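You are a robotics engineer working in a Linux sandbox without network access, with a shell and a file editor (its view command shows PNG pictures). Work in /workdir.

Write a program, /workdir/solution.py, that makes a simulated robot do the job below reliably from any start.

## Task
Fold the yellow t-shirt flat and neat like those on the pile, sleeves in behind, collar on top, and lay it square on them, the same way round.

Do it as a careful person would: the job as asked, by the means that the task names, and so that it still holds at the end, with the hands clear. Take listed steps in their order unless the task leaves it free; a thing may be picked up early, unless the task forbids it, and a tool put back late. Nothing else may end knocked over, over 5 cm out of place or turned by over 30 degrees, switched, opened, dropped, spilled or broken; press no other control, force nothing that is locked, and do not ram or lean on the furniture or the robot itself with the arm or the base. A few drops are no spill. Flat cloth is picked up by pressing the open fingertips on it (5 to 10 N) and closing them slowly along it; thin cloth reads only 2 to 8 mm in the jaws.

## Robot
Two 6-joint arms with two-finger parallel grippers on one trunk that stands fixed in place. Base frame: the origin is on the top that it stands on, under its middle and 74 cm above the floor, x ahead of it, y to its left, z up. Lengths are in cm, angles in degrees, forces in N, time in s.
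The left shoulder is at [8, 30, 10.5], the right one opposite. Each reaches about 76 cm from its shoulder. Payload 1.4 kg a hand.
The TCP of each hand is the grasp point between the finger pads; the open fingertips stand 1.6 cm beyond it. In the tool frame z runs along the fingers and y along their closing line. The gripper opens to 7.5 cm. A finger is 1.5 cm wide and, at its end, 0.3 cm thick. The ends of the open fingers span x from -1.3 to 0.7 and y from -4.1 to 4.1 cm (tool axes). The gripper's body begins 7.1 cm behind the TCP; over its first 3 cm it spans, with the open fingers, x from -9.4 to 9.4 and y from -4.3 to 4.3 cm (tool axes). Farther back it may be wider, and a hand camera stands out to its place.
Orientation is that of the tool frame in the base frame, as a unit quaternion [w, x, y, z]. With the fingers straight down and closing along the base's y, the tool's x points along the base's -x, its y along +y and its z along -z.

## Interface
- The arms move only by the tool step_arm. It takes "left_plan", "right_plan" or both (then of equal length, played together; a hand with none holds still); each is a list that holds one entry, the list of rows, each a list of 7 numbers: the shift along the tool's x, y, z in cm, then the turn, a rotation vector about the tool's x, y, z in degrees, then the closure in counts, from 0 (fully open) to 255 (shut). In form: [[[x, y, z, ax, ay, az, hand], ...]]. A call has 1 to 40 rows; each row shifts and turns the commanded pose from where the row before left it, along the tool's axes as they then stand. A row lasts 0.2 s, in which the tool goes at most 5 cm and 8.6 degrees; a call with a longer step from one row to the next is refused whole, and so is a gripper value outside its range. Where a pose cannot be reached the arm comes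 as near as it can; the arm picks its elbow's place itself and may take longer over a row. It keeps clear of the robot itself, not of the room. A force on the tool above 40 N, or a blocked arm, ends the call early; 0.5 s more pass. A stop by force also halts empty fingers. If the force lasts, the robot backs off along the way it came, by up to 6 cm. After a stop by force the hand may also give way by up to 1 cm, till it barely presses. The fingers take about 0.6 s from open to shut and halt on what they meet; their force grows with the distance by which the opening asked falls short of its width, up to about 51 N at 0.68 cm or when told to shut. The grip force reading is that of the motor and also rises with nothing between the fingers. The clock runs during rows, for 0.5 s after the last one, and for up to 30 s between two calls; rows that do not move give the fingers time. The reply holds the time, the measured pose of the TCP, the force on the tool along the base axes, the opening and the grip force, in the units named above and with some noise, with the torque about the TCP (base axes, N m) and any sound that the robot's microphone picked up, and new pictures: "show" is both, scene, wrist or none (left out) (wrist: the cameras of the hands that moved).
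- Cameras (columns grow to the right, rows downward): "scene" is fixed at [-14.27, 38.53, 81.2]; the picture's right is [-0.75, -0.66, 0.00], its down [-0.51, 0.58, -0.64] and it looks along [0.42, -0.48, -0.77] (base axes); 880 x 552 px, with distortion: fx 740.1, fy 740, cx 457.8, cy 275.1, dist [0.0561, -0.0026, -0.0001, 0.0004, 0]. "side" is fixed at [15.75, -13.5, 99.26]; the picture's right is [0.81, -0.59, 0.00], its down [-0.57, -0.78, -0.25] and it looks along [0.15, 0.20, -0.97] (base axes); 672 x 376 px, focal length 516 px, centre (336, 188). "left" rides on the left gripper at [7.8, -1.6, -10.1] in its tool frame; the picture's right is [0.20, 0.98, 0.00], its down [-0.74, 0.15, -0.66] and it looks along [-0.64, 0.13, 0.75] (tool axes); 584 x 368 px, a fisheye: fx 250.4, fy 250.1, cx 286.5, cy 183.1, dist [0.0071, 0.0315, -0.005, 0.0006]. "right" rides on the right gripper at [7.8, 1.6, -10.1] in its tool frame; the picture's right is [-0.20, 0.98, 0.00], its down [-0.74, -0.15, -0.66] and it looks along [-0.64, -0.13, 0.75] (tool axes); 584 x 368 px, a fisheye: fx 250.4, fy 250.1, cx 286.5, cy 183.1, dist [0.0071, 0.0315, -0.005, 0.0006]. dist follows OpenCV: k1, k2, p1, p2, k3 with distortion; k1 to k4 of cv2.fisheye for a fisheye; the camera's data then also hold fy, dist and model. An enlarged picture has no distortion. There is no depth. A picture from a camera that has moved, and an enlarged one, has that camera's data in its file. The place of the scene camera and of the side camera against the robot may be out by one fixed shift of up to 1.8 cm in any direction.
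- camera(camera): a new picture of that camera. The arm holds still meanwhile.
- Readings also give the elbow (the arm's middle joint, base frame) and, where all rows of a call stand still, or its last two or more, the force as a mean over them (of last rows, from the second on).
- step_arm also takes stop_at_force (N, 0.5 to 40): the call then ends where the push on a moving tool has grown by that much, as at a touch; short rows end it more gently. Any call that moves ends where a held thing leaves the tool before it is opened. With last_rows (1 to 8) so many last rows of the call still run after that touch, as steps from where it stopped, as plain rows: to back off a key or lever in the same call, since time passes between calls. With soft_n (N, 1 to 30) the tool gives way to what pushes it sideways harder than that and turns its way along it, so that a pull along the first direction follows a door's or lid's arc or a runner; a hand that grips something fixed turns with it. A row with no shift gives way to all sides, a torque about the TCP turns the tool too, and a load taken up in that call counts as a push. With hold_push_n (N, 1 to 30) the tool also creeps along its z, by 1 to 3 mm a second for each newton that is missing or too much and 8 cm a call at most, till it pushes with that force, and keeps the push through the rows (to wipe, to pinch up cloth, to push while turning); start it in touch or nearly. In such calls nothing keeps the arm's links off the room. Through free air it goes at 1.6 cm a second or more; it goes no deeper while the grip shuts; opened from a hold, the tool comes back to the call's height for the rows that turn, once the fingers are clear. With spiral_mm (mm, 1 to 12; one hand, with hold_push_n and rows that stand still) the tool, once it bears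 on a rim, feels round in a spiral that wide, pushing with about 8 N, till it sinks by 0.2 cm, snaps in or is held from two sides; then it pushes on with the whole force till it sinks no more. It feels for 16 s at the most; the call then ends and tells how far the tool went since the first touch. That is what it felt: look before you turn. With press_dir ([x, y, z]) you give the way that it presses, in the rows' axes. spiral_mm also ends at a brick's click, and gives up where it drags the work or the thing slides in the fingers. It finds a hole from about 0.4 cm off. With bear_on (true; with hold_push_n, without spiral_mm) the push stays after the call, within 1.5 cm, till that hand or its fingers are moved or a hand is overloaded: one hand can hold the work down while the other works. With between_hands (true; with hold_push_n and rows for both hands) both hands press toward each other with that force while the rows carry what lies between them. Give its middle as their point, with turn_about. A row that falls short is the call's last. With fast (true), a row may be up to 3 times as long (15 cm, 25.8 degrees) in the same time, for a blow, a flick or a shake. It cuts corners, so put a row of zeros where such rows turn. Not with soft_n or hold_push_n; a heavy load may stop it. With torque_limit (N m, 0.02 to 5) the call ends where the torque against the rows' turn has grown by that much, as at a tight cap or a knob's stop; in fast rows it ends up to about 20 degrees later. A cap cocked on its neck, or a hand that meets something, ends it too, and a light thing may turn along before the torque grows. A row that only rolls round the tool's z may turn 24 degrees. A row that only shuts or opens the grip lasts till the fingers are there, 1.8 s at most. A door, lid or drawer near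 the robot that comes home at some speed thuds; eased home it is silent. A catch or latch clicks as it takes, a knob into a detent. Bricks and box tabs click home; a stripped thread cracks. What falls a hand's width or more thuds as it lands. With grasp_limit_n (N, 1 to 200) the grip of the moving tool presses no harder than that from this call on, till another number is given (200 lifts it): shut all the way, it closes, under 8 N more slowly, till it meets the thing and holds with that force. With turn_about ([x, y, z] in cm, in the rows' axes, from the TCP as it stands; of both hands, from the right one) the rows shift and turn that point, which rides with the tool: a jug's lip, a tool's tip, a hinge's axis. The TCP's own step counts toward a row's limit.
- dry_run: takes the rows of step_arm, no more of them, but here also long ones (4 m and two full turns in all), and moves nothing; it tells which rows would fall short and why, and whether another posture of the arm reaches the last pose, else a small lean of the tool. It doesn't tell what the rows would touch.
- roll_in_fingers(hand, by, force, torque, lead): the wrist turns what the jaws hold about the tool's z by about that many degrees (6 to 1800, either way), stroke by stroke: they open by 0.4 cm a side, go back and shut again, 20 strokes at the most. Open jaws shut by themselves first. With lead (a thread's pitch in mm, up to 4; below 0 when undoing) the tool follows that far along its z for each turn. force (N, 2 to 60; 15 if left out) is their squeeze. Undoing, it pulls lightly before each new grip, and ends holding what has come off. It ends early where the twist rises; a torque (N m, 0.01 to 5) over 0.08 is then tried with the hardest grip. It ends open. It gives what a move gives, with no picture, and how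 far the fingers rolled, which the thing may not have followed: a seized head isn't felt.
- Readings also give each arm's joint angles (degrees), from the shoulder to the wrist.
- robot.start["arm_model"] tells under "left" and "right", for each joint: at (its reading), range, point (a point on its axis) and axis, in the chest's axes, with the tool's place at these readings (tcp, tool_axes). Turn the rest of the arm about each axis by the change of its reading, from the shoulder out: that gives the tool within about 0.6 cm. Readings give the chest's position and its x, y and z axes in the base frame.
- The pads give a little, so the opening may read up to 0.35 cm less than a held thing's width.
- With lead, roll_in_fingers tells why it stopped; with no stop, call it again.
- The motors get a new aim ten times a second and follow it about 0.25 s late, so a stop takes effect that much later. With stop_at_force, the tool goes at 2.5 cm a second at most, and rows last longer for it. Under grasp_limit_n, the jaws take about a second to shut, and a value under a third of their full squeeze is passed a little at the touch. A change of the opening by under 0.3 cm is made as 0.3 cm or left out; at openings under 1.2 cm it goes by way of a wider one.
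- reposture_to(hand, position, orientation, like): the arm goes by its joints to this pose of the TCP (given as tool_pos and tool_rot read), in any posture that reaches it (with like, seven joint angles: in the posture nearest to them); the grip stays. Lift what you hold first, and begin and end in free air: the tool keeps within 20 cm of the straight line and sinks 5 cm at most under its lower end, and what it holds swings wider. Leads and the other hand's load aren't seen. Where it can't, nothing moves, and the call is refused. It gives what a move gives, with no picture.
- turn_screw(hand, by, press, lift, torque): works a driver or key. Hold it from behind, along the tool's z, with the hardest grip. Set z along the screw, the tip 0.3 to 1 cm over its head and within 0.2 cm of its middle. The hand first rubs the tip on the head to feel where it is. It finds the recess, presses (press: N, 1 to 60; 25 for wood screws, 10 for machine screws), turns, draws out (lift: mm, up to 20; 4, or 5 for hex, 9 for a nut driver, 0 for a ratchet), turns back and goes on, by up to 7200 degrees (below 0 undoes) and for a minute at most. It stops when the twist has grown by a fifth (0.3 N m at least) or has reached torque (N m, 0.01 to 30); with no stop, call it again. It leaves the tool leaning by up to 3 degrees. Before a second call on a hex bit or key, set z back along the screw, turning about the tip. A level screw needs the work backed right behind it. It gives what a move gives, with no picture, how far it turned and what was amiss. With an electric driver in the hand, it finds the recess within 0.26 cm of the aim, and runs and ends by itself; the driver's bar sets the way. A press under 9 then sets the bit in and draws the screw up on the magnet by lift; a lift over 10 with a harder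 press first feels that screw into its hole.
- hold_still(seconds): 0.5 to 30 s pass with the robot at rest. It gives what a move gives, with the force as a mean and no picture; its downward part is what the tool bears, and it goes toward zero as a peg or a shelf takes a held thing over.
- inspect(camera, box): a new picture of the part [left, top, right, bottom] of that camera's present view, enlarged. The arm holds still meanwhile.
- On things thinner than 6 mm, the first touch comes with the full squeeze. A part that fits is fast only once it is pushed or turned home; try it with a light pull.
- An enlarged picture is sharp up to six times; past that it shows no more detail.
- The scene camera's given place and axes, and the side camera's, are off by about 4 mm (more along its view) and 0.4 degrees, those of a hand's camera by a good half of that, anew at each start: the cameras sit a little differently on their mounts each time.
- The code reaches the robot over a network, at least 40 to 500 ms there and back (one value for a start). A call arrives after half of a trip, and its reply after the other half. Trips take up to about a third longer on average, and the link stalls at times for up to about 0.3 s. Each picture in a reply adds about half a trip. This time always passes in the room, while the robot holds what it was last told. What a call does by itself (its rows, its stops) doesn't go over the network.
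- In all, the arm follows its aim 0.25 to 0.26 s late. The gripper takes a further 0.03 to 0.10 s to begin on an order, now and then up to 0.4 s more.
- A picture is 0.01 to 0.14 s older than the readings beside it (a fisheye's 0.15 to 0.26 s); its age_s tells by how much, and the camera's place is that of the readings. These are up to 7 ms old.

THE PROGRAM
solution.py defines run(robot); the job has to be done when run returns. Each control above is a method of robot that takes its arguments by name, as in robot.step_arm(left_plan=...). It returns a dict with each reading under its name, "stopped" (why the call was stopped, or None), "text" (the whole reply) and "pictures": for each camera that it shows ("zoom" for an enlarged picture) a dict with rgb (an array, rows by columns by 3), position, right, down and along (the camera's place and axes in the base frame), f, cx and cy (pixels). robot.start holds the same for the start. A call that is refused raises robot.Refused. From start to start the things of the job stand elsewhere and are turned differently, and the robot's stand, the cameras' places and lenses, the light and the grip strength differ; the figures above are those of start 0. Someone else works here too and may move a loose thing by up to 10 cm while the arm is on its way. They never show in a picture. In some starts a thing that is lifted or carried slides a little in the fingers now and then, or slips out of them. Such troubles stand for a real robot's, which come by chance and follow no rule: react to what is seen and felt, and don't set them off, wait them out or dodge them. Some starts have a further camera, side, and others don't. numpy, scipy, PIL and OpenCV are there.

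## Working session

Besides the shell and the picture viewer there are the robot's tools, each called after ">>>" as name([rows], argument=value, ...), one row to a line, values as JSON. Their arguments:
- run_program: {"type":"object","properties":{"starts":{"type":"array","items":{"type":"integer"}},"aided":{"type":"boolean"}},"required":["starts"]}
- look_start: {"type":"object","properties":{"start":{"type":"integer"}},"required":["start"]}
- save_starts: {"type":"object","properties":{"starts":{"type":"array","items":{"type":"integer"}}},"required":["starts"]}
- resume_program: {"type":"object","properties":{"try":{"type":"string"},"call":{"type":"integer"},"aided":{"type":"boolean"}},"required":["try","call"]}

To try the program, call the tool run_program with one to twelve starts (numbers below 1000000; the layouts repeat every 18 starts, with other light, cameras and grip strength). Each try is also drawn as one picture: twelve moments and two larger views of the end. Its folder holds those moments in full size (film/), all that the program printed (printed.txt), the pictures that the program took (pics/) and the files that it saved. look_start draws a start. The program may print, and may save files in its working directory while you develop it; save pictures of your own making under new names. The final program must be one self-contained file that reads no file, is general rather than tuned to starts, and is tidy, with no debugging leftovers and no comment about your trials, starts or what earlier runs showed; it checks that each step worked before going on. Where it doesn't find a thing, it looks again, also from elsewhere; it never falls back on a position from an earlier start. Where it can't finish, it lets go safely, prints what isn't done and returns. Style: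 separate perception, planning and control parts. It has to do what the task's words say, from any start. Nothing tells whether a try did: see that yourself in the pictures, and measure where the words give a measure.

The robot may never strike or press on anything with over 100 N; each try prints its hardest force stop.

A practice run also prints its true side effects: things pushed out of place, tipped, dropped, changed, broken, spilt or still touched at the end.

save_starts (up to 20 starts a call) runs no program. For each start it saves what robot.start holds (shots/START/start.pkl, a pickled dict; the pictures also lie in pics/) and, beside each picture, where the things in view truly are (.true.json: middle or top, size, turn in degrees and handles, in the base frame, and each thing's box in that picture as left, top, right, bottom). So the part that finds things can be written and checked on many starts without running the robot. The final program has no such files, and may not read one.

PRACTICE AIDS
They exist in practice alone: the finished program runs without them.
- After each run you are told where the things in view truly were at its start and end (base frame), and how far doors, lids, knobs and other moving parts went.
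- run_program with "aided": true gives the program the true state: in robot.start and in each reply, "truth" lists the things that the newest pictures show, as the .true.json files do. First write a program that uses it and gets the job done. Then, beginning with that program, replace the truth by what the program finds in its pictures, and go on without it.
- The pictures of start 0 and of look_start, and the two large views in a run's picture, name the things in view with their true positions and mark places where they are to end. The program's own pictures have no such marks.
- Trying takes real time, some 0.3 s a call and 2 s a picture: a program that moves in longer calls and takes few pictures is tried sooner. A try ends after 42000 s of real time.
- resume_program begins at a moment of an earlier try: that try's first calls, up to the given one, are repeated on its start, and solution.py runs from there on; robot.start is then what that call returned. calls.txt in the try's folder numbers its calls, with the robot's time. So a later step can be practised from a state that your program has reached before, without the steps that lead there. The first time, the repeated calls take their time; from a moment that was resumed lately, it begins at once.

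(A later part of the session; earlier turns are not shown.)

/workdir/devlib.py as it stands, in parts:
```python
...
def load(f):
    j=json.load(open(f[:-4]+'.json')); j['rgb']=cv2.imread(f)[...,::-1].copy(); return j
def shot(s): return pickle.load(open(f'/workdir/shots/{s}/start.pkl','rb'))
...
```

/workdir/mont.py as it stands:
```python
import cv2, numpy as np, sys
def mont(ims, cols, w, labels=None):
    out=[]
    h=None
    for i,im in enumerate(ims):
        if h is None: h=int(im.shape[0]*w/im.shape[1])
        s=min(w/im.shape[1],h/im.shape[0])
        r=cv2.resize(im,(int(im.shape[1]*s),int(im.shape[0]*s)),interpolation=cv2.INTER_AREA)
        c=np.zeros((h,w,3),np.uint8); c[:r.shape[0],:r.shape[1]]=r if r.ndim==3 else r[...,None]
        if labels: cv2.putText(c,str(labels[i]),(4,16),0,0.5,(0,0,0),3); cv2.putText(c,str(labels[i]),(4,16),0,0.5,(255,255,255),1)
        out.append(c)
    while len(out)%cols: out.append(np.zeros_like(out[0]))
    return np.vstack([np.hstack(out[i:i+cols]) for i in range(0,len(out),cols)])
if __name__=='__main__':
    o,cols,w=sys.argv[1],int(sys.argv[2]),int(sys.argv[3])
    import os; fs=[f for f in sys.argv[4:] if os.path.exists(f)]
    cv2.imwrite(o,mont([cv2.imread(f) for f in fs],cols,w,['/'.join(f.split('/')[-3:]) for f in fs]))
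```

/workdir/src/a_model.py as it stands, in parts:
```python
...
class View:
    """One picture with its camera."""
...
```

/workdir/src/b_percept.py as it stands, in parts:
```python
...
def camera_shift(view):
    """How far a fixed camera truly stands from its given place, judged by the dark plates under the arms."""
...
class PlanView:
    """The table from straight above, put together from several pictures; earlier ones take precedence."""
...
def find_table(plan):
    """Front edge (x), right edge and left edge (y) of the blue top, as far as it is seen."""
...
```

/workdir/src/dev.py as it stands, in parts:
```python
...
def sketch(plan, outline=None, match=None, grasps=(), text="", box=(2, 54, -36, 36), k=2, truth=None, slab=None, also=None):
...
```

```bash
cd /workdir; grep -n -B28 -A12 "TROUBLE" runs/039_start63/log.txt | cut -c1-260 | head -120; for s in 54 55 56 61 63 67; do echo "-- $s"; grep -E "STEP|TROUBLE|NOTE flaw" runs/039_start$s/log.txt | cut -c1-70 | sed 's/STEP //; s/NOTE //' | tr '\n' ';'; echo; done
```

```text
103-t=74.6 rows 5 sim 3.3 real 15 
104-    left aim [23.  19.2  2.5 33.   0.   0.   5. ] err [0.4 0.1 0.2] w 5.1 F [0.2, 0.5, 1.8]
105-    right aim [ 27.3 -23.5   2.5 -24.4   0.   -0.    5. ] err [0.1 0.  0.5] w 5.1 F [0.4, -1.0, 0.9]
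106-      truth [[37.2, -1.0, 0.7], [29.1, -23.7, 0.9], [26.0, -0.6, 0.1], [36.6, 17.0, 0.2]] neck [21.8, 11.2, 0.9] open 0.43 top 5.2
107-t=77.3 rows 7 sim 2.7 real 55 
108-    left aim [23.  19.2  3.  33.   0.   0.   0. ] err [ 0.2 -0.3 -0.6] w 0.31 F [0.9, 0.0, -1.0]
109-    right aim [ 27.3 -23.5   3.  -24.4   0.   -0.    0. ] err [ 0.   0.3 -0.5] w 0.27 F [-0.2, 0.4, -2.0]
110-      truth [[37.3, -1.2, 0.7], [29.3, -24.2, 3.4], [25.9, -0.7, 0.1], [36.6, 17.1, 0.2]] neck [21.3, 11.2, 0.7] open 0.44 top 5.1
111-t=79.7 rows 8 sim 2.4 real 43 
112-    left aim [33.  23.  41.  27.3  0.   0.   0. ] err [-0.1 -0.3 -0.7] w 0.31 F [1.5, -1.2, 2.3]
113-    right aim [ 33.  -23.   41.  -30.1   0.    0.    0. ] err [ 0.3  0.6 -0.1] w 0.27 F [-0.5, 2.6, -3.0]
114-      truth [[36.7, -8.3, 19.2], [33.6, -23.7, 42.2], [30.2, -2.9, 16.9], [35.1, 23.2, 28.3]] neck [29.4, 18.5, 31.3] open 0.24 top 43.6
115-t=80.8 rows 2 sim 1.1 real 17 
116-    left aim [33.  25.5 41.  27.3  0.   0.   0. ] err [ 0.1 -1.4 -0.7] w 0.31 F [0.2, -5.4, -1.0]
117-    right aim [ 33.  -25.5  41.  -30.1   0.    0.    0. ] err [-0.3  1.4 -0.3] w 0.27 F [0.4, 4.6, 2.8]
118-      truth [[37.1, -7.4, 20.3], [33.2, -25.1, 42.0], [31.2, -3.5, 18.9], [37.4, 23.1, 28.9]] neck [29.4, 18.7, 31.8] open 0.25 top 43.3
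119-t=81.8 rows 1 sim 1.0 real 15 
120-    left aim [33.  28.  41.  27.3  0.   0.   0. ] err [-0.1 -2.7 -0.2] w 0.31 F [0.9, -8.3, -2.6]
121-    right aim [ 33.  -28.   41.  -30.1   0.    0.    0. ] err [-0.1  2.7 -0.3] w 0.27 F [0.6, 9.1, -2.9]
122-      truth [[37.9, -6.9, 22.3], [33.4, -26.2, 42.1], [30.5, -3.7, 20.9], [37.5, 23.0, 29.6]] neck [29.4, 18.8, 32.8] open 0.26 top 43.4
123-t=87.5 rows 24 sim 5.7 real 108 
124-    left aim [15.5 24.5  1.5 12.3  0.   0.   0. ] err [ 0.5 -1.2  0. ] w 0.31 F [1.2, -1.1, 1.2]
125-    right aim [ 15.5 -24.5   1.5 -15.1   0.    0.    0. ] err [0.3 1.1 0.3] w 0.27 F [0.5, 1.2, 0.7]
126-      truth [[39.5, -7.7, 1.3], [17.9, -24.0, 2.2], [28.4, -4.2, 0.1], [30.0, 24.2, 1.0]] neck [17.1, 18.9, 0.2] open 0.6 top 3.8
127-t=88.9 rows 8 sim 1.4 real 28 stopped in row 3 (right hand): the arm was blocked (arm near the robot's body); the commanded pose is now the measured one stops so far: 1 stopped in row 3 (right hand): the arm was blocked (arm near the robot's body); the com
128-    left aim [ 31.   42.   14.  -10.    0.    0.    4.5] err [-15.3 -17.9 -12.3] w 3.5 F [-0.6, -0.1, -0.4]
129-    right aim [ 31.  -42.   14.   10.    0.    0.    4.5] err [-15.6  17.8 -12.1] w 3.54 F [-1.3, 0.5, -0.1]
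130-      truth [[39.6, -7.7, 1.3], [16.7, -24.0, 1.9], [28.6, -4.3, 0.1], [30.3, 23.1, 1.1]] neck [16.5, 18.0, 0.2] open 0.6 top 2.8
131:TROUBLE stopped in row 3 (right hand): the arm was blocked (arm near the robot's body); the commanded pose is now the measured one
132-t=92.4 rows 9 sim 3.5 real 6  stops so far: 1
133-    left aim [ 31.   42.   14.  -10.    0.    0.    4.5] err [-0.4 -0.3  0. ] w 4.59 F [-1.4, 0.0, -0.2]
134-    right aim [ 31.  -42.   14.   10.    0.    0.    4.5] err [-0.6 -0.3 -0.9] w 4.62 F [-2.4, 0.5, -2.0]
135-STEP open_up 92.4
136-      picture 25 side t=None
137-      picture 26 scene t=None
138-== s09 side 37 A882 P0 t92 [(array([17., 22.]), 96, np.float64(6.0)), (array([38.1, -7.8]), 212, np.float64(6.0))]
139-t=96.1 rows 7 sim 3.7 real 2  stops so far: 1
140-    left aim [17.  22.   2.5  6.2  0.   0.   6. ] err [0.3 0.2 0.4] w 6.09 F [-1.0, 0.3, 1.5]
141-    right aim [ 38.1  -7.8   2.5 121.7  -0.    0.    6. ] err [-0.   0.   0.7] w 6.02 F [0.6, 1.0, 1.2]
142-t=99.2 rows 7 sim 3.1 real 49  stops so far: 1
143-    left aim [17.  22.   3.   6.2  0.   0.   0. ] err [ 0.3 -0.1 -0.5] w 0.27 F [0.1, 0.7, -0.8]
--
248-    left aim [19.7 15.4 -0.1 -2.6  0.   0.   7.5] err [ 0.4 -0.1  0.7] w 7.51 F [-0.4, -0.2, 2.1]
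249-    right aim [ 18.5 -11.5  -0.2  -2.6   0.    0.    7.5] err [0.2 0.1 0.7] w 7.48 F [0.3, -0.7, 3.6]
250-      truth [[38.5, -20.4, 0.2], [18.9, -18.7, 1.3], [26.9, 14.0, 1.1], [49.2, 10.9, 0.1]] neck [27.0, 22.1, 0.2] open 0.77 top 2.7
251-t=177.2 rows 3 sim 1.3 real 34  stops so far: 1
252-    left aim [16.3 11.  -0.1  4.   0.   0.   7.5] err [0.6 0.1 0.7] w 7.48 F [0.0, 3.1, 5.2]
253-    right aim [ 18.2 -15.9  -0.    4.    0.    0.    7.5] err [0.9 1.1 0.6] w 7.48 F [0.2, 3.7, 3.0]
254-      truth [[39.5, -21.4, 0.2], [19.6, -21.6, 1.5], [24.1, 10.8, 1.1], [46.8, 11.4, 0.1]] neck [23.3, 19.0, 0.2] open 0.77 top 2.6
255-t=178.8 rows 5 sim 1.6 real 35  stops so far: 1
256-    left aim [16.7 10.9  7.5  4.   0.   0.   7.5] err [ 0.6 -0.5 -0.3] w 7.51 F [-0.3, -0.1, -1.3]
257-    right aim [ 18.4 -15.8   7.7   4.    0.    0.    7.5] err [ 0.8  0.6 -0.6] w 7.48 F [-0.1, 0.6, -1.7]
258-      truth [[39.3, -22.0, 0.2], [19.6, -22.8, 0.7], [24.0, 10.6, 1.1], [46.6, 11.3, 0.3]] neck [23.1, 18.8, 0.2] open 0.78 top 2.6
259-t=180.4 rows 4 sim 1.6 real 1  stops so far: 1
260-    left aim [ 31.   42.   14.  -10.    0.    0.    4.5] err [ 0.1 -0.5 -0.4] w 4.45 F [-4.1, -0.2, -1.1]
261-    right aim [ 31.  -42.   14.   10.    0.    0.    4.5] err [ 0.4 -0.3 -0.4] w 4.45 F [-2.7, 0.2, -1.9]
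262-STEP fold_far_side 180.4
263-      picture 37 side t=None
264-      picture 38 scene t=None
265-== s15 first []
266-NOTE near 10.1 10.0 0.3
267-NOTE flaw 0.38
268-NOTE tip [47.7 10.9] 274.3926265566354 None
269-NOTE flaw 0.52
270-t=183.7 rows 8 sim 3.3 real 2  stops so far: 1
271-    left aim [ 45.6  10.2   2.5 -95.6  -0.   -0.    4.6] err [ 0.2 -0.   1. ] w 4.45 F [-0.1, -0.6, 1.9]
272-    right aim [ 40.5 -19.6   2.5  94.4  -0.    0.    5. ] err [-0.1  0.   1. ] w 5.07 F [0.6, 0.5, 1.0]
273-t=184.8 rows 7 sim 1.1 real 1 stopped in row 3 (left hand): the arm was blocked; the commanded pose is now the measured one the left forearm leant on something, up to 16 N stops so far: 2 stopped in row 3 (left hand): the arm was blocked; the commanded pos
274-    left aim [ 45.6  10.2   3.  -95.6  -0.   -0.    0. ] err [ 0.2 -0.1 -0.2] w 4.45 F [-2.9, 1.7, -1.3]
275-    right aim [ 40.5 -19.6   3.   94.4  -0.    0.    0. ] err [ 0.1  0.  -1.1] w 5.07 F [0.6, -0.7, -1.6]
276:TROUBLE stopped in row 3 (left hand): the arm was blocked; the commanded pose is now the measured one
277-t=187.8 rows 11 sim 3.0 real 2  stops so far: 2
278-    left aim [ 31.   42.   14.  -10.    0.    0.    4.5] err [0.4 0.1 0.1] w 4.45 F [3.6, 1.4, 1.4]
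279-    right aim [ 31.  -42.   14.   10.    0.    0.    4.5] err [ 0.3 -0.5  0.4] w 4.45 F [2.5, -2.0, 1.2]
280-STEP fold_far_side 187.8
281-      picture 39 side t=None
282-      picture 40 scene t=None
283-== s16 first []
284-NOTE near 10.1 9.9 0.3
285-NOTE flaw 0.38
286-NOTE tip [47.7 10.9] 274.3859150106047 None
287-NOTE flaw 0.53
288-t=190.8 rows 7 sim 3.0 real 2 stopped in row 7 (left hand): the force on the tool passed its limit at 209 N (the readings are from after the stop); the commanded pose is now the measured one stops so far: 3, the hardest at 209 N stopped in row 7 (left hand
289-    left aim [ 45.6  10.    2.5 -85.6   1.1 -15.    4.6] err [-1.5  7.6  5.7] w 4.45 F [0.9, -0.4, 1.0]
290-    right aim [ 40.5 -19.5   2.5  94.4  -0.    0.    5. ] err [ 0.1 -2.3  6.1] w 5.07 F [1.7, -0.5, -0.8]
291:TROUBLE stopped in row 7 (left hand): the force on the tool passed its limit at 209 N (the readings are from after the stop); the commanded pose is now the measured one
292-t=194.0 rows 9 sim 3.2 real 2  the left forearm leant on something, up to 7 N stops so far: 3, the hardest at 209 N
293-    left aim [ 31.   42.   14.  -10.    0.    0.    4.5] err [-0.1  0.6  0.3] w 4.45 F [2.6, 0.4, 1.3]
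294-    right aim [ 31.  -42.   14.   10.    0.    0.    4.5] err [-0.9 -0.4  1.1] w 4.45 F [2.3, -0.7, 1.2]
295-STEP fold_far_side 194.0
296-      picture 41 side t=None
297-      picture 42 scene t=None
298-== s17 first []
299-NOTE near 10.0 10.0 0.3
300-NOTE flaw 0.36
301-NOTE tip [47.7 10.9] 274.40610020210613 None
302-NOTE flaw 0.56
303-t=197.1 rows 7 sim 3.1 real 2  stops so far: 3, the hardest at 209 N
304-    left aim [ 45.6  10.2   2.5 -85.6   1.2 -15.    4.6] err [-0.2  1.   1.1] w 4.45 F [-0.4, 0.0, 0.9]
305-    right aim [ 40.5 -19.8   2.5  94.4  -0.    0.    5. ] err [-1.2 -0.6  1.7] w 5.07 F [0.6, 0.8, 0.0]
306-t=200.3 rows 7 sim 3.2 real 44 stopped in row 7 (left hand): the arm was blocked; the commanded pose is now the measured one the left forearm leant on something, up to 16 N stops so far: 4, the hardest at 209 N stopped in row 7 (left hand): the arm was blo
307-    left aim [ 45.6  10.2   3.  -85.6   1.2 -15.    0. ] err [-0.5  0.9 -1. ] w 0.0 F [2.8, -0.7, 1.2]
308-    right aim [ 40.5 -19.8   3.   94.4  -0.    0.    0. ] err [-0.5 -0.2 -0.3] w 0.2 F [0.3, -0.7, 1.6]
309-      truth [[39.5, -22.3, 1.7], [19.8, -22.2, 0.7], [25.2, 10.7, 1.1], [47.8, 11.3, 0.2]] neck [24.8, 18.9, 0.2] open 0.77 top 3.5
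310:TROUBLE stopped in row 7 (left hand): the arm was blocked; the commanded pose is now the measured one
311-t=202.1 rows 10 sim 1.8 real 16 stopped in row 5 (left hand): the arm was blocked; the commanded pose is now the measured one the left forearm leant on something, up to 20 N stops so far: 5, the hardest at 209 N stopped in row 5 (left hand): the arm was bl
312-    left aim [ 31.   42.   14.  -10.    0.    0.    4.5] err [ 13.6 -30.7  -9. ] w 3.5 F [3.4, -1.3, 2.5]
313-    right aim [ 31.  -42.   14.   10.    0.    0.    4.5] err [ 8.5 21.5 -9.1] w 3.54 F [-0.9, -1.1, -1.0]
314-      truth [[39.6, -22.4, 0.2], [19.8, -22.2, 0.7], [25.2, 10.7, 1.1], [47.8, 11.3, 0.2]] neck [24.8, 18.9, 0.2] open 0.78 top 2.6
315-t=205.2 rows 11 sim 3.1 real 2  stops so far: 5, the hardest at 209 N
316-    left aim [ 31.   42.   14.  -10.    0.    0.    4.5] err [-0.2  0.2 -1.5] w 4.52 F [3.1, 0.6, 1.8]
317-    right aim [ 31.  -42.   14.   10.    0.    0.    4.5] err [ 1.   0.3 -1. ] w 4.52 F [2.6, -0.5, 1.7]
318-STEP fold_far_side 205.2
319-      picture 43 side t=None
320-      picture 44 scene t=None
321-== s18 first []
322-NOTE near 10.3 10.1 0.2
--
329-    left aim [17.8 12.  -0.1  2.5  0.   0.   7.5] err [-0.2  0.   0.5] w 7.41 F [1.1, 2.1, 18.6]
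330-    right aim [ 19.  -15.   -0.1   2.5   0.    0.    7.5] err [0.  0.3 0.4] w 7.51 F [-0.7, 0.7, 10.7]
-- 54
survey 0.0;open_up 15.8;open_up 31.4;open_up 45.9;open_up 61.3;open_up 81.8;open_up 101.5;open_up 126.2;open_up 147.5;TROUBLE a hand holds no cloth;open_up 157.6;open_up 183.2;open_up 203.7;open_up 228.6;open_up 248.6;open_up 268.3;
-- 55
survey 0.0;open_up 12.1;open_up 25.7;open_up 39.5;open_up 59.2;open_up 77.2;open_up 95.8;fold_far_side 117.5;flaw 0.75;fold_far_side 126.8;flaw 0.69;flaw 0.54;fold_hem 140.7;flaw 0.44;fold_hem 150.3;flaw 0.59;fold_hem 159.6;flaw 0.33;check_packet 175.2;flaw 0.52;carry 184.1;carry 196.5;carry 205.9;square_up 231.3;
-- 56
survey 0.0;open_up 11.4;open_up 29.6;open_up 42.8;open_up 65.5;open_up 87.4;open_up 108.3;open_up 126.1;open_up 144.7;open_up 164.1;TROUBLE stopped in row 3 (left hand): the arm was blocked (arm near th;open_up 187.4;TROUBLE stopped in row 3 (left hand): the arm was blocked (arm near th;open_up 210.3;TROUBLE stopped in row 3 (right hand): the arm was blocked (arm near t;open_up 233.0;open_up 255.8;open_up 275.3;
-- 61
survey 0.0;open_up 12.7;open_up 26.6;open_up 39.7;open_up 59.5;open_up 77.8;fold_far_side 100.1;flaw 0.83;fold_far_side 109.7;flaw 0.56;flaw 0.37;fold_hem 124.2;flaw 0.78;fold_hem 134.5;flaw 0.78;check_packet 149.2;flaw 0.67;carry 158.1;carry 167.4;carry 176.5;square_up 203.9;
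-- 63
survey 0.0;open_up 19.2;open_up 32.2;open_up 45.4;open_up 58.2;open_up 71.3;TROUBLE stopped in row 3 (right hand): the arm was blocked (arm near t;open_up 92.4;open_up 111.3;fold_far_side 132.1;flaw 1.05;open_up 132.1;open_up 154.4;fold_far_side 171.6;flaw 0.52;fold_far_side 180.4;flaw 0.38;flaw 0.52;TROUBLE stopped in row 3 (left hand): the arm was blocked; the command;fold_far_side 187.8;flaw 0.38;flaw 0.53;TROUBLE stopped in row 7 (left hand): the force on the tool passed its;fold_far_side 194.0;flaw 0.36;flaw 0.56;TROUBLE stopped in row 7 (left hand): the arm was blocked; the command;fold_far_side 205.2;flaw 0.52;fold_far_side 214.2;flaw 0.92;flaw 0.75;TROUBLE stopped in row 2 (left hand): the arm was blocked; the command;TROUBLE resync left;fold_far_side 225.1;flaw 0.91;flaw 0.76;TROUBLE stopped in row 8 (left hand): the arm was blocked; the command;fold_far_side 231.7;flaw 0.91;flaw 0.74;fold_hem 249.3;flaw 1.22;open_up 249.3;open_up 266.9;
-- 67
survey 0.0;open_up 14.0;open_up 32.5;open_up 46.4;open_up 59.6;open_up 79.3;open_up 99.2;open_up 118.2;open_up 137.2;TROUBLE a hand holds no cloth;open_up 151.6;open_up 174.1;open_up 196.3;fold_far_side 217.9;flaw 0.75;fold_far_side 227.4;flaw 1.17;open_up 227.4;TROUBLE stopped in row 3 (right hand): the force on the tool passed it;open_up 235.7;open_up 258.9;open_up 282.9;
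```

View /workdir/runs/039_start63/film.png

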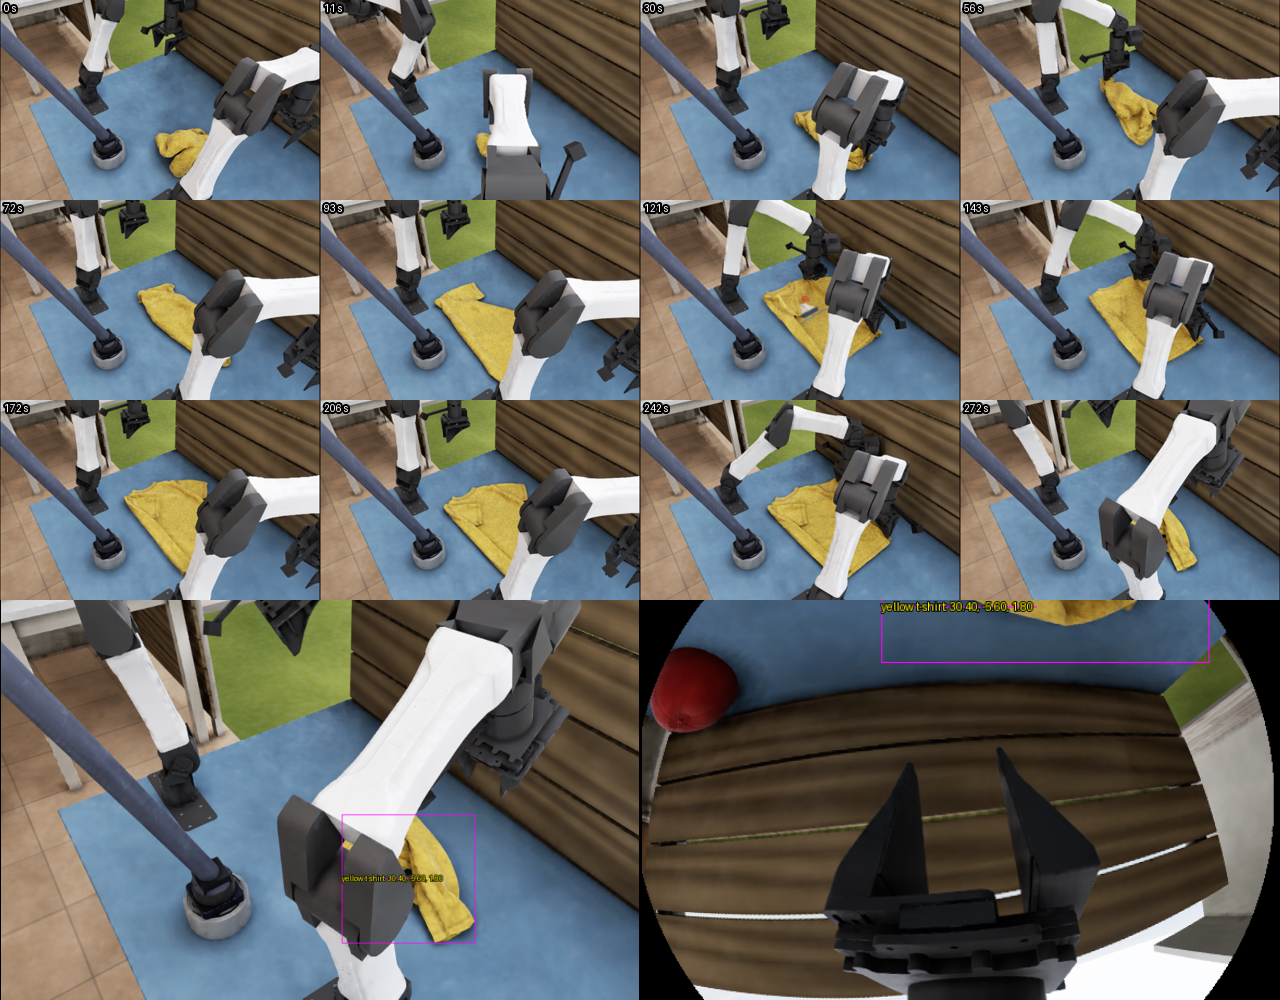

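```bash
cd /workdir && ls runs/039_start63/pics | tr '\n' ' ' | tail -c 900; grep -n "stopped in row" runs/039_start63/log.txt | cut -c1-420; sed -n 322,400p runs/039_start63/log.txt | grep -v truth | cut -c1-170; python - <<'E'
exec(open('/workdir/devlib.py').read())
fs=sorted(glob.glob('runs/039_start63/pics/*_side.png'))
v=View(load(fs[0])); sh=camera_shift(v); print(v.pos,sh)
ims=[]
for f in (fs[-8],fs[-3]):
  for n in ('side','scene'):
    g=f if n=='side' else sorted(x for x in glob.glob('runs/039_start63/pics/*_scene.png') if x>f)[0]
    v0=View(load(sorted(glob.glob(f'runs/039_start63/pics/*_{n}.png'))[0]))
    p=PlanView([View(load(g),camera_shift(v0))],[],0); print(g,v0.pos,find_table(p)); ims.append(sketch(p,box=(10,64,-45,45),k=2))
cv2.imwrite('tmp/a.jpg',np.vstack([np.hstack(ims[:2]),np.hstack(ims[2:])]))
E
```

```text
png 067_side.json 067_side.png 069_scene.json 069_scene.png 078_side.json 078_side.png 079_scene.json 079_scene.png 087_side.json 087_side.png 088_scene.json 088_scene.png 089_side.json 089_side.png 090_scene.json 090_scene.png 098_side.json 098_side.png 099_scene.json 099_scene.png 106_side.json 106_side.png 108_scene.json 108_scene.png 114_side.json 114_side.png 115_scene.json 115_scene.png 119_side.json 119_side.png 120_scene.json 120_scene.png 123_side.json 123_side.png 124_scene.json 124_scene.png 130_side.json 130_side.png 131_scene.json 131_scene.png 137_side.json 137_side.png 138_scene.json 138_scene.png 144_side.json 144_side.png 145_scene.json 145_scene.png 148_side.json 148_side.png 149_scene.json 149_scene.png 152_side.json 152_side.png 153_scene.json 153_scene.png 156_side.json 156_side.png 157_scene.json 157_scene.png 158_side.json 158_side.png 159_scene.json 159_scene.png 127:t=88.9 rows 8 sim 1.4 real 28 stopped in row 3 (right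 hand): the arm was blocked (arm near the robot's body); the commanded pose is now the measured one stops so far: 1 stopped in row 3 (right hand): the arm was blocked (arm near the robot's body); the commanded pose is now the measured one
131:TROUBLE stopped in row 3 (right hand): the arm was blocked (arm near the robot's body); the commanded pose is now the measured one
273:t=184.8 rows 7 sim 1.1 real 1 stopped in row 3 (left hand): the arm was blocked; the commanded pose is now the measured one the left forearm leant on something, up to 16 N stops so far: 2 stopped in row 3 (left hand): the arm was blocked; the commanded pose is now the measured one
276:TROUBLE stopped in row 3 (left hand): the arm was blocked; the commanded pose is now the measured one
288:t=190.8 rows 7 sim 3.0 real 2 stopped in row 7 (left hand): the force on the tool passed its limit at 209 N (the readings are from after the stop); the commanded pose is now the measured one stops so far: 3, the hardest at 209 N stopped in row 7 (left hand): the force on the tool passed its limit at 209 N (the readings are from after the stop); the commanded pose is now the measured one
291:TROUBLE stopped in row 7 (left hand): the force on the tool passed its limit at 209 N (the readings are from after the stop); the commanded pose is now the measured one
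306:t=200.3 rows 7 sim 3.2 real 44 stopped in row 7 (left hand): the arm was blocked; the commanded pose is now the measured one the left forearm leant on something, up to 16 N stops so far: 4, the hardest at 209 N stopped in row 7 (left hand): the arm was blocked; the commanded pose is now the measured one
310:TROUBLE stopped in row 7 (left hand): the arm was blocked; the commanded pose is now the measured one
311:t=202.1 rows 10 sim 1.8 real 16 stopped in row 5 (left hand): the arm was blocked; the commanded pose is now the measured one the left forearm leant on something, up to 20 N stops so far: 5, the hardest at 209 N stopped in row 5 (left hand): the arm was blocked; the commanded pose is now the measured one
354:t=218.5 rows 7 sim 1.1 real 4 stopped in row 2 (left hand): the arm was blocked; the commanded pose is now the measured one the left forearm leant on something, up to 12 N stops so far: 6, the hardest at 209 N stopped in row 2 (left hand): the arm was blocked; the commanded pose is now the measured one
357:TROUBLE stopped in row 2 (left hand): the arm was blocked; the commanded pose is now the measured one
358:t=220.8 rows 11 sim 2.3 real 2 stopped in row 8 (left hand): the arm was blocked; the commanded pose is now the measured one the left forearm leant on something, up to 59 N stops so far: 7, the hardest at 209 N stopped in row 8 (left hand): the arm was blocked; the commanded pose is now the measured one
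375:t=228.1 rows 8 sim 3.0 real 2 stopped in row 8 (left hand): the arm was blocked; the commanded pose is now the measured one the left forearm leant on something, up to 135 N stops so far: 8, the hardest at 209 N stopped in row 8 (left hand): the arm was blocked; the commanded pose is now the measured one
378:TROUBLE stopped in row 8 (left hand): the arm was blocked; the commanded pose is now the measured one
NOTE near 10.3 10.1 0.2
NOTE flaw 0.52
NOTE tip [49.  10.4] 272.5375707317341 Frame(origin=array([21.7, 19.5]), angle=-86.0)
t=208.0 rows 5 sim 2.8 real 2  stops so far: 5, the hardest at 209 N
    left aim [17.8 12.   5.9  2.5  0.   0.   7.5] err [-0.4  0.4 -1. ] w 7.48 F [0.7, 0.5, 0.8]
    right aim [ 19.  -15.    5.9   2.5   0.    0.    7.5] err [-0.3  0.4 -0.4] w 7.51 F [0.3, -0.6, 1.6]
t=209.7 rows 5 sim 1.7 real 16  stops so far: 5, the hardest at 209 N
    left aim [17.8 12.  -0.1  2.5  0.   0.   7.5] err [-0.2  0.   0.5] w 7.41 F [1.1, 2.1, 18.6]
    right aim [ 19.  -15.   -0.1   2.5   0.    0.    7.5] err [0.  0.3 0.4] w 7.51 F [-0.7, 0.7, 10.7]
t=210.9 rows 3 sim 1.2 real 33  stops so far: 5, the hardest at 209 N
    left aim [16.3 11.  -0.1  4.   0.   0.   7.5] err [ 0.7 -0.2  0.5] w 7.41 F [3.6, 3.4, 17.7]
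    right aim [ 18.2 -15.9  -0.    4.    0.    0.    7.5] err [0.8 1.1 0.5] w 7.48 F [1.5, 3.7, 12.3]
t=212.6 rows 5 sim 1.7 real 39  stops so far: 5, the hardest at 209 N
    left aim [16.1 11.1  7.4  4.   0.   0.   7.5] err [ 0.3 -0.1 -2. ] w 7.48 F [1.0, 0.2, -0.9]
    right aim [ 18.2 -15.5   7.4   4.    0.    0.    7.5] err [ 0.9  0.6 -1.1] w 7.51 F [1.0, -0.6, -1.8]
t=214.2 rows 4 sim 1.6 real 1  stops so far: 5, the hardest at 209 N
    left aim [ 31.   42.   14.  -10.    0.    0.    4.5] err [ 0.  -0.5 -1.3] w 4.45 F [-2.7, -0.5, -1.6]
    right aim [ 31.  -42.   14.   10.    0.    0.    4.5] err [ 1.2  0.2 -0.7] w 4.56 F [-2.4, 0.0, -2.4]
STEP fold_far_side 214.2
      picture 45 side t=None
      picture 46 scene t=None
== s19 first []
NOTE near 10.9 10.0 0.2
NOTE flaw 0.92
NOTE tip [48.5 10.6] 273.6332458107191 None
NOTE flaw 0.75
t=217.4 rows 8 sim 3.2 real 2  stops so far: 5, the hardest at 209 N
    left aim [ 46.2  10.2   2.5 -96.4  -0.   -0.    4.6] err [-0.1 -0.4 -0.2] w 4.45 F [-0.1, 0.4, 1.3]
    right aim [ 40.8 -20.2   2.5  93.6  -0.    0.    5. ] err [0.  0.5 0.3] w 4.83 F [0.1, -0.5, 0.9]
t=218.5 rows 7 sim 1.1 real 4 stopped in row 2 (left hand): the arm was blocked; the commanded pose is now the measured one the left forearm leant on something, up to 12 
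    left aim [ 46.2  10.2   3.  -96.4  -0.   -0.    0. ] err [-0.2 -0.4 -1.2] w 4.45 F [-2.3, 1.6, -0.5]
    right aim [ 40.8 -20.2   3.   93.6  -0.    0.    0. ] err [ 0.3  0.7 -1.5] w 4.83 F [0.8, 0.2, -1.8]
TROUBLE stopped in row 2 (left hand): the arm was blocked; the commanded pose is now the measured one
t=220.8 rows 11 sim 2.3 real 2 stopped in row 8 (left hand): the arm was blocked; the commanded pose is now the measured one the left forearm leant on something, up to 59
    left aim [ 31.   42.   14.  -10.    0.    0.    4.5] err [ 14.2 -26.6  -4.2] w 4.45 F [-4.3, 4.1, -0.8]
    right aim [ 31.  -42.   14.   10.    0.    0.    4.5] err [10.1 20.7 -3.9] w 4.83 F [-1.0, 1.9, 1.4]
t=223.9 rows 11 sim 3.1 real 2  stops so far: 7, the hardest at 209 N
    left aim [ 31.   42.   14.  -10.    0.    0.    4.5] err [ 2.5 -0.7 -2. ] w 4.45 F [3.8, 0.8, 1.8]
    right aim [ 31.  -42.   14.   10.    0.    0.    4.5] err [ 1.2 -0.9 -0.9] w 4.56 F [2.9, -0.9, 1.4]
TROUBLE resync left
t=225.1 rows 2 sim 1.2 real 1  stops so far: 7, the hardest at 209 N
    left aim [ 31.   42.   14.  -10.    0.    0.    4.5] err [ 0.2 -0.4  0. ] w 4.45 F [2.2, 0.8, 2.1]
STEP fold_far_side 225.1
      picture 47 side t=None
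      picture 48 scene t=None
== s20 first []
NOTE near 10.9 10.1 0.2
NOTE flaw 0.91
NOTE tip [48.4 10.6] 273.6819718183632 None
NOTE flaw 0.76
t=228.1 rows 8 sim 3.0 real 2 stopped in row 8 (left hand): the arm was blocked; the commanded pose is now the measured one the left forearm leant on something, up to 135
    left aim [ 46.2  10.    2.5 -96.3  -0.   -0.    4.6] err [-0.6  3.3  7.3] w 4.45 F [4.1, -3.8, 1.0]
    right aim [ 40.8 -20.5   2.5  93.7  -0.    0.    5. ] err [-0.7 -2.   4.1] w 4.83 F [-0.3, 0.2, -0.3]
TROUBLE stopped in row 8 (left hand): the arm was blocked; the commanded pose is now the measured one
t=231.7 rows 11 sim 3.6 real 3  the left forearm leant on something, up to 19 N stops so far: 8, the hardest at 209 N
    left aim [ 31.   42.   14.  -10.    0.    0.    4.5] err [-0.9  0.3  0.2] w 4.45 F [3.5, 0.8, 2.5]
    right aim [ 31.  -42.   14.   10.    0.    0.    4.5] err [ 0.4 -0.5 -0.1] w 4.56 F [3.2, -1.1, 1.9]
STEP fold_far_side 231.7
      picture 49 side t=None
      picture 50 scene t=None
== s21 first []
NOTE near 10.9 10.1 0.2
NOTE flaw 0.91
NOTE tip [48.4 10.6] 273.69894947021317 None
NOTE flaw 0.74
t=234.8 rows 8 sim 3.1 real 2  stops so far: 8, the hardest at 209 N
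    left aim [ 46.2   9.9   2.5 -96.3  -0.   -0.    4.6] err [-1.   0.7  0.5] w 4.45 F [0.0, -0.2, 1.4]
    right aim [ 40.8 -20.4   2.5  93.7  -0.    0.    5. ] err [-0.4  0.   1. ] w 4.83 F [0.0, 0.2, 1.1]
t=241.9 rows 7 sim 7.1 real 163  stops so far: 8, the hardest at 209 N
    left aim [ 46.2   9.9   3.  -96.3  -0.   -0.    0. ] err [-0.6  0.7 -0.4] w 0.31 F [-2.2, 1.9, -1.4]
    right aim [ 40.8 -20.4   3.   93.7  -0.    0.    0. ] err [-0.   0.  -0.9] w 0.37 F [0.4, 0.6, -1.8]
      picture 51 side t=None
      picture 52 scene t=None
[ 10.7   6.8 102.1] [-1.  -0.5 -1.5]
runs/039_start63/pics/123_side.png [ 10.7   6.8 102.1] [np.float64(54.5), np.float64(-67.0), np.float64(39.5)]
runs/039_start63/pics/124_scene.png [-14.2 -53.4  74.2] [np.float64(55.25), np.float64(-42.25), np.float64(39.5)]
runs/039_start63/pics/152_side.png [ 10.7   6.8 102.1] [np.float64(54.5), np.float64(-67.0), np.float64(39.5)]
runs/039_start63/pics/153_scene.png [-14.2 -53.4  74.2] [np.float64(55.5), np.float64(-43.75), np.float64(39.5)]
```

View /workdir/tmp/a.jpg

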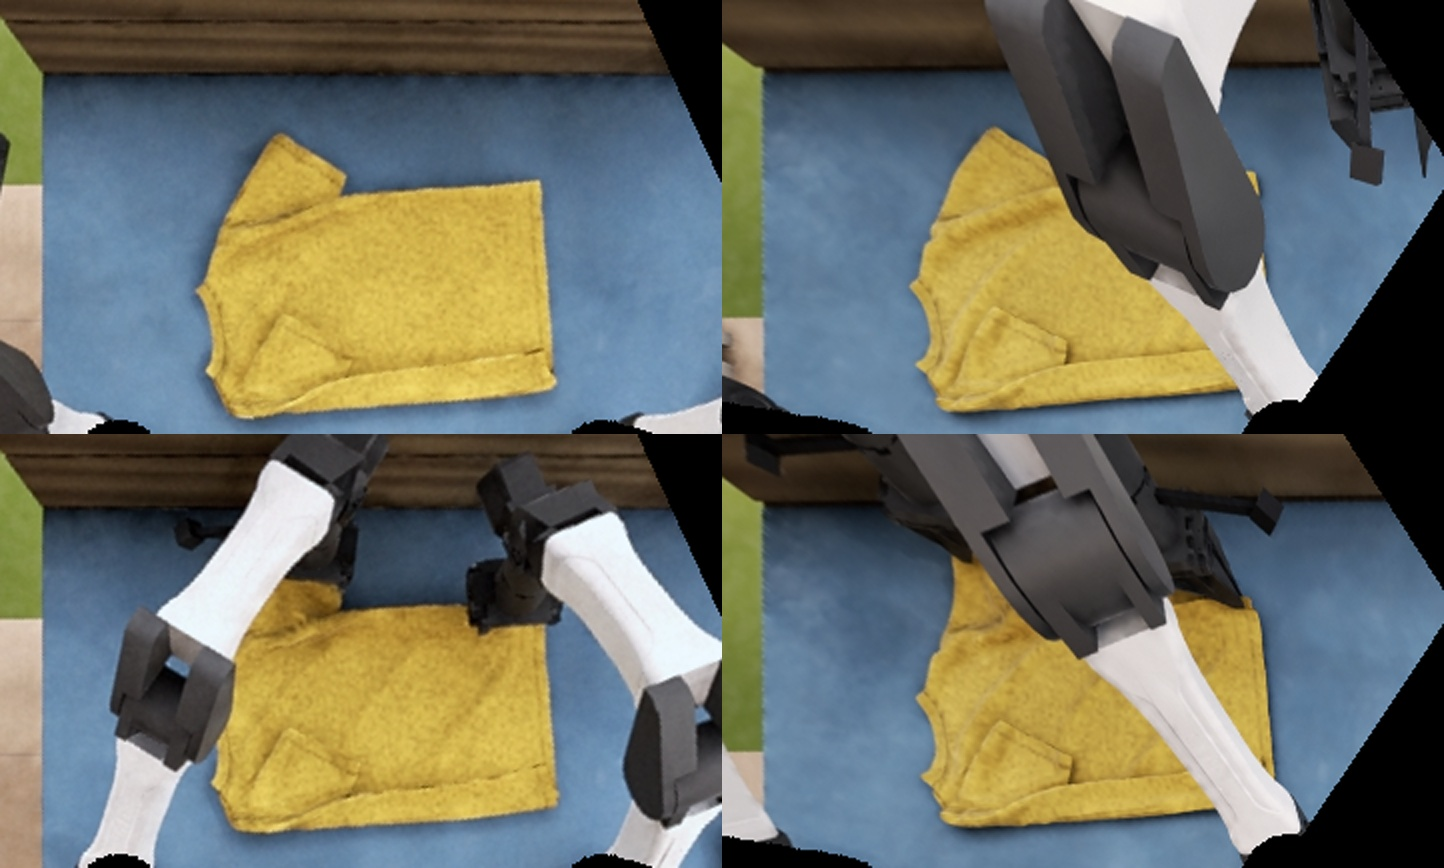

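```bash
cd /workdir && python - <<'E'
exec(open('/workdir/devlib.py').read())
ims=[]
for i in list(range(22))+[27,45,100,101,102,103,1000,1001,1002,5003,77777,123456]:
    st=shot(i); vs=[View(st['pictures'][n]) for n in ('side','scene')]
    p=PlanView(vs,[],0); ims.append(sketch(p,box=(25,64,-70,70),k=0.6,text=f'{i} L{i%18}'))
ims+= [ims[0]*0]*(35-len(ims))
cv2.imwrite('tmp/a.jpg',np.vstack([np.hstack(ims[i:i+5]) for i in range(0,35,5)]))
E
grep -l "leant on" runs/*/log.txt
```

```text
runs/005_start3/log.txt
runs/017_start33/log.txt
runs/031_start42/log.txt
runs/031_start45/log.txt
runs/039_start63/log.txt
```

View /workdir/tmp/a.jpg

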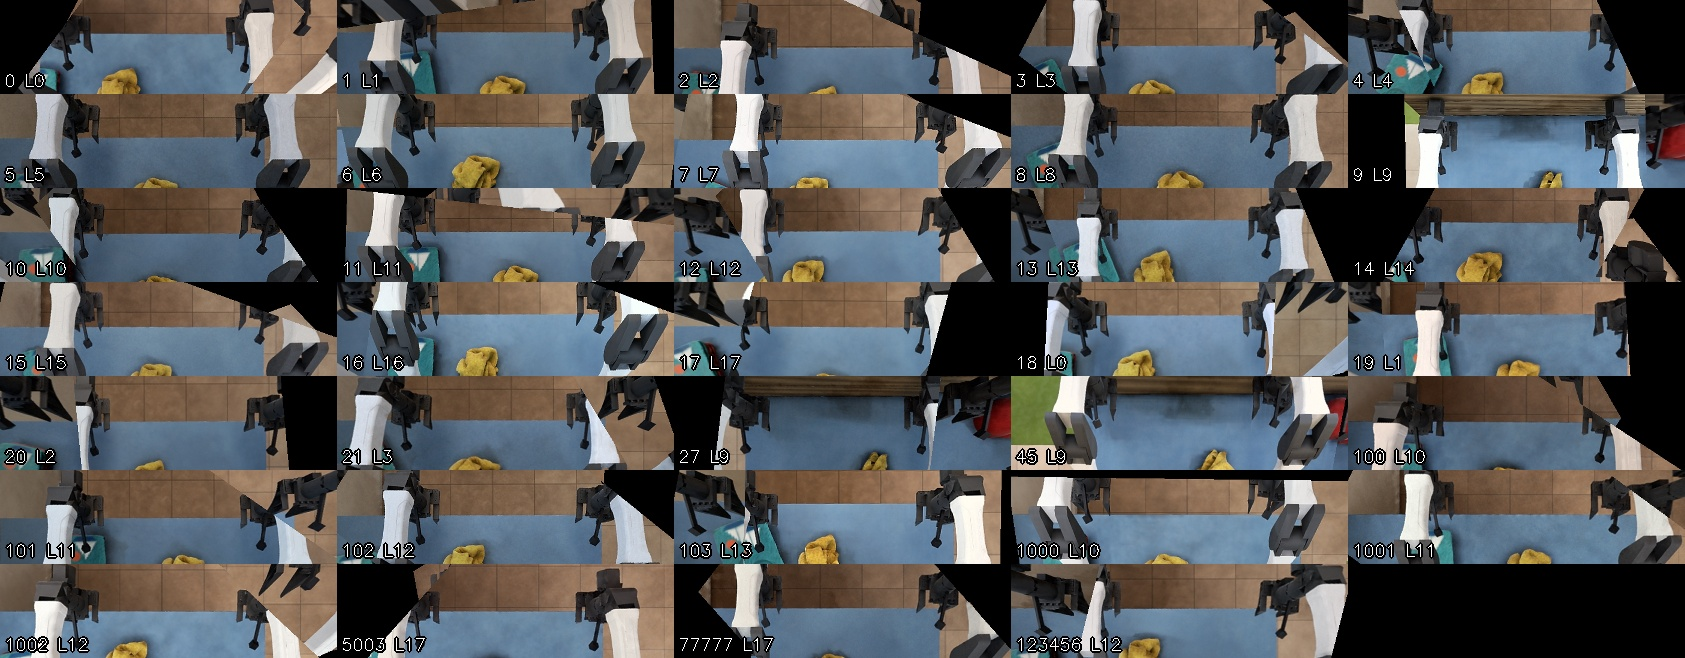

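```bash
cd /workdir && for s in 55 61; do awk '/STEP fold_far_side/{p=1} p' runs/039_start$s/log.txt | grep -E "STEP|NOTE|slab|ON PILE|==|truth pile" | cut -c1-210; done; python mont.py tmp/a.jpg 6 310 $(for s in 55; do awk '/STEP fold_far_side/{p=1} p' runs/039_start$s/log.txt | grep "== s" | grep -v pile | cut -c4-6 | sed "s#^#runs/039_start$s/#; s#\$#.jpg#"; ls runs/039_start$s/h*.jpg; done)
```

```text
STEP fold_far_side 117.5
== s09 first []
NOTE near 10.7 8.8 0.2
NOTE flaw 0.75
NOTE tip [ 50.  -10.7] 93.83874815117208 Frame(origin=array([ 21.4, -19.5]), angle=86.0)
STEP fold_far_side 126.8
== s10 first []
NOTE near 10.6 9.3 0.3
NOTE flaw 0.69
NOTE tip [ 47.4 -11.3] 85.27861752268026 None
NOTE flaw 0.54
== s11 track [ 2.5 -0.2] 1.7 for [ 2.  -0.2] []
STEP fold_hem 140.7
   slab [ 23.1 -19.5] 85.2 strip 42.8x19.5 tp-0.6 sk0.5 ov0.6 f0.98 c-0.8
== s12 strip []
NOTE flaw 0.44
STEP fold_hem 150.3
   slab [ 36.9 -23.6] 108.9 strip 43.1x19.2 tp-1.2 sk1.7 ov0.6 f0.97 c-0.2
== s13 strip []
NOTE flaw 0.59
STEP fold_hem 159.6
   slab [ 37.  -23.6] 109.5 strip 42.9x19.4 tp-0.7 sk0.9 ov0.4 f0.97 c-0.6
== s14 strip []
NOTE flaw 0.33
== s15 track [-1.4  1.1] -2.2 for [-0.7  2.1] []
STEP check_packet 175.2
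   slab [ 36.4 -22.8] 112.4 packet 21.8x19.8 tp-1.5 sk0.2 ov0.3 f0.94 c-0.2
== s16 packet []
NOTE flaw 0.52
== s17 pile 53 0.72 [ 0.1 -0.8] 2.6 []
NOTE relocate 0.43 0.87
== s18 pile [-0.1  0.8] 2.1 []
NOTE correction [ 3.  -3.5 -1.2 -2.3 -0.4  2.9]
NOTE turnover (1, 40, 30, np.float64(0.0))
STEP carry 184.1
NOTE berth [ -4.8 -29.6] 103.31106561065769
STEP carry 196.5
NOTE relocate 0.67 1.07
   slab [23.2  4.6] 19.9 close 21.8x19.8 tp-1.5 sk0.2 ov0.3 f0.94 c-0.2
== s19 close []
   ON PILE [[2.4, -26.5], [4.9, -36.9], [10.0, -26.3], [9.5, -33.3], [1.3, -32.0]] {'centre': [34.3, 7.9, 1.1], 'corners': [[22.3, 14.9, 1.0], [26.4, -3.5, 1.3], [45.9, 2.2, 2.7], [40.9, 19.7, 1.6]], 'top_z': 4
NOTE berth [-0.3 -9. ] 10.765703734478734
STEP carry 205.9
NOTE relocate 0.67 1.06
   slab [21.9 15.1] 7.6 close 21.8x19.8 tp-1.5 sk0.2 ov0.3 f0.94 c-0.2
== s20 close []
   ON PILE [[3.6, -16.3], [3.9, -27.0], [11.2, -17.8], [9.2, -24.4], [1.4, -21.4]] {'centre': [33.6, 16.1, 1.1], 'corners': [[23.2, 25.3, 1.0], [23.6, 6.4, 1.2], [43.8, 8.2, 2.7], [42.5, 26.3, 1.6]], 'top_z': 4
NOTE berth [ 0.2 -0.8] -1.5427692894934353
NOTE packet [np.float64(21.86564257364936), np.float64(15.050773314395471), np.float64(7.569810626588667), np.float64(21.770504938431394), np.float64(19.76389473538935), 1]
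== h 1 before tip [29.5  6.5  5.6] 7.49
NOTE z0 1.0854902793929513
== h 2 shut tip [33.8 13.9  2.5] 0.77
== h 3 stands tip [31.8 26.  10.2] 0.75
      truth pile [29.0, 38.4, 3.1] 97.0
== h 4 down tip [29.  42.1  5.6] 0.74
      truth pile [29.0, 38.5, 3.1] 97.0
STEP square_up 231.3
   slab [19.  37.5] 363.9 laid [1.2 0.2] -5 P34 22.5x21.0 tp-1.7 sk0.4 ov0.6 f0.90 c-1.8
== s21 laid [1.2 0.2] -5 P34 []
   ON PILE [[4.6, -6.7], [5.3, 4.6], [12.2, -4.9], [10.4, 1.1], [2.9, -1.6]] {'centre': [32.1, 37.2, 5.2], 'corners': [[22.4, 46.7, 5.5], [22.8, 26.6, 4.8], [41.8, 28.4, 3.3], [40.8, 46.8, 5.6]], 'top_z': 8.5, 
STEP fold_far_side 100.1
== s08 first []
NOTE near 10.8 9.6 0.2
NOTE flaw 0.83
NOTE tip [47.  11.5] 267.91416813468294 Frame(origin=array([16.4, 19.5]), angle=-86.0)
STEP fold_far_side 109.7
== s09 first []
NOTE near 10.4 10.2 0.4
NOTE flaw 0.56
NOTE tip [42.3 10.9] 274.5637795611646 None
NOTE flaw 0.37
== s10 track [ 0.9 -0.6] 1.6 for [2.  0.2] []
STEP fold_hem 124.2
   slab [16.5 18.5] -83.3 strip 42.5x19.1 tp0.4 sk1.4 ov0.6 f0.98 c1.4
== s11 strip []
NOTE flaw 0.78
STEP fold_hem 134.5
   slab [36.7 23.1] -109.0 strip 41.9x19.2 tp0.4 sk0.7 ov0.5 f0.98 c1.4
== s12 strip []
NOTE flaw 0.78
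== s13 track [-0.6 -0.9] 1.5 for [-0.7 -2.1] []
STEP check_packet 149.2
   slab [35.9 23.5] -103.4 packet 21.7x19.5 tp-0.0 sk-0.6 ov0.3 f0.96 c1.2
== s14 packet []
NOTE flaw 0.67
== s15 pile 54 0.77 [0.9 0.8] 3.5 []
NOTE relocate 0.47 0.91
== s16 pile [-0.4  1.3] 4.1 []
NOTE correction [0.3 3.  1.3 1.9 0.6 0.3]
NOTE turnover (1, 45, -10, np.float64(16.5))
STEP carry 158.1
NOTE berth [15.3 -8.7] -82.51430871436406
STEP carry 167.4
NOTE relocate 0.66 1.05
   slab [12.7 23. ] -13.7 close 21.7x19.5 tp-0.0 sk-0.6 ov0.3 f0.96 c1.2
== s17 close []
   ON PILE [[22.9, -19.3], [24.4, -29.6], [28.8, -19.8], [31.2, -27.3], [21.6, -22.6]] {'centre': [24.1, 21.0, 1.1], 'corners': [[11.6, 14.5, 0.7], [30.4, 8.8, 1.2], [35.6, 26.9, 0.8], [17.3, 33.3, 0.8]], 'top_
NOTE berth [ 3.2 -5.3] 7.178450461297757
STEP carry 176.5
NOTE relocate 0.6 1.14
   slab [12.4 30. ] -20.2 close 21.7x19.5 tp-0.0 sk-0.6 ov0.3 f0.96 c1.2
== s18 close []
   ON PILE [[20.3, -13.4], [20.7, -23.8], [26.1, -14.7], [27.7, -22.5], [18.6, -16.6]] {'centre': [23.4, 26.5, 1.1], 'corners': [[10.1, 21.5, 0.7], [28.1, 13.6, 1.2], [35.5, 30.9, 0.8], [17.3, 39.1, 0.2]], 'top
NOTE berth [ 0.5 -0. ] 0.7142437283570189
NOTE packet [np.float64(12.449106953201532), np.float64(30.03722504860238), np.float64(-20.196809207157795), np.float64(21.65254233351795), np.float64(19.547136851974727), 1]
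== h 1 before tip [20.4 17.   5.7] 7.5
NOTE z0 0.2134666716551064
== h 2 shut tip [21.4 23.6  2.1] 0.76
== h 3 stands tip [ 8.5 44.7 10.3] 0.73
== h 4 down tip [15.1 55.3  6.1] 0.73
STEP square_up 203.9
   slab [ 5.2 51.4] 359.3 laid [ 1.3 -0.1] 20 P30 20.3x20.6 tp-4.0 sk-1.4 ov1.3 f0.89 c2.2
== s19 laid [ 1.3 -0.1] 20 P30 []
   ON PILE [[7.9, -8.3], [2.8, 3.7], [10.5, -3.7], [9.0, 4.1], [5.5, -7.1]] {'centre': [16.2, 49.7, 5.5], 'corners': [[8.2, 60.5, 5.3], [5.3, 41.9, 2.3], [25.0, 41.2, 4.9], [25.2, 56.4, 6.3]], 'top_z': 9.0, 'li
```

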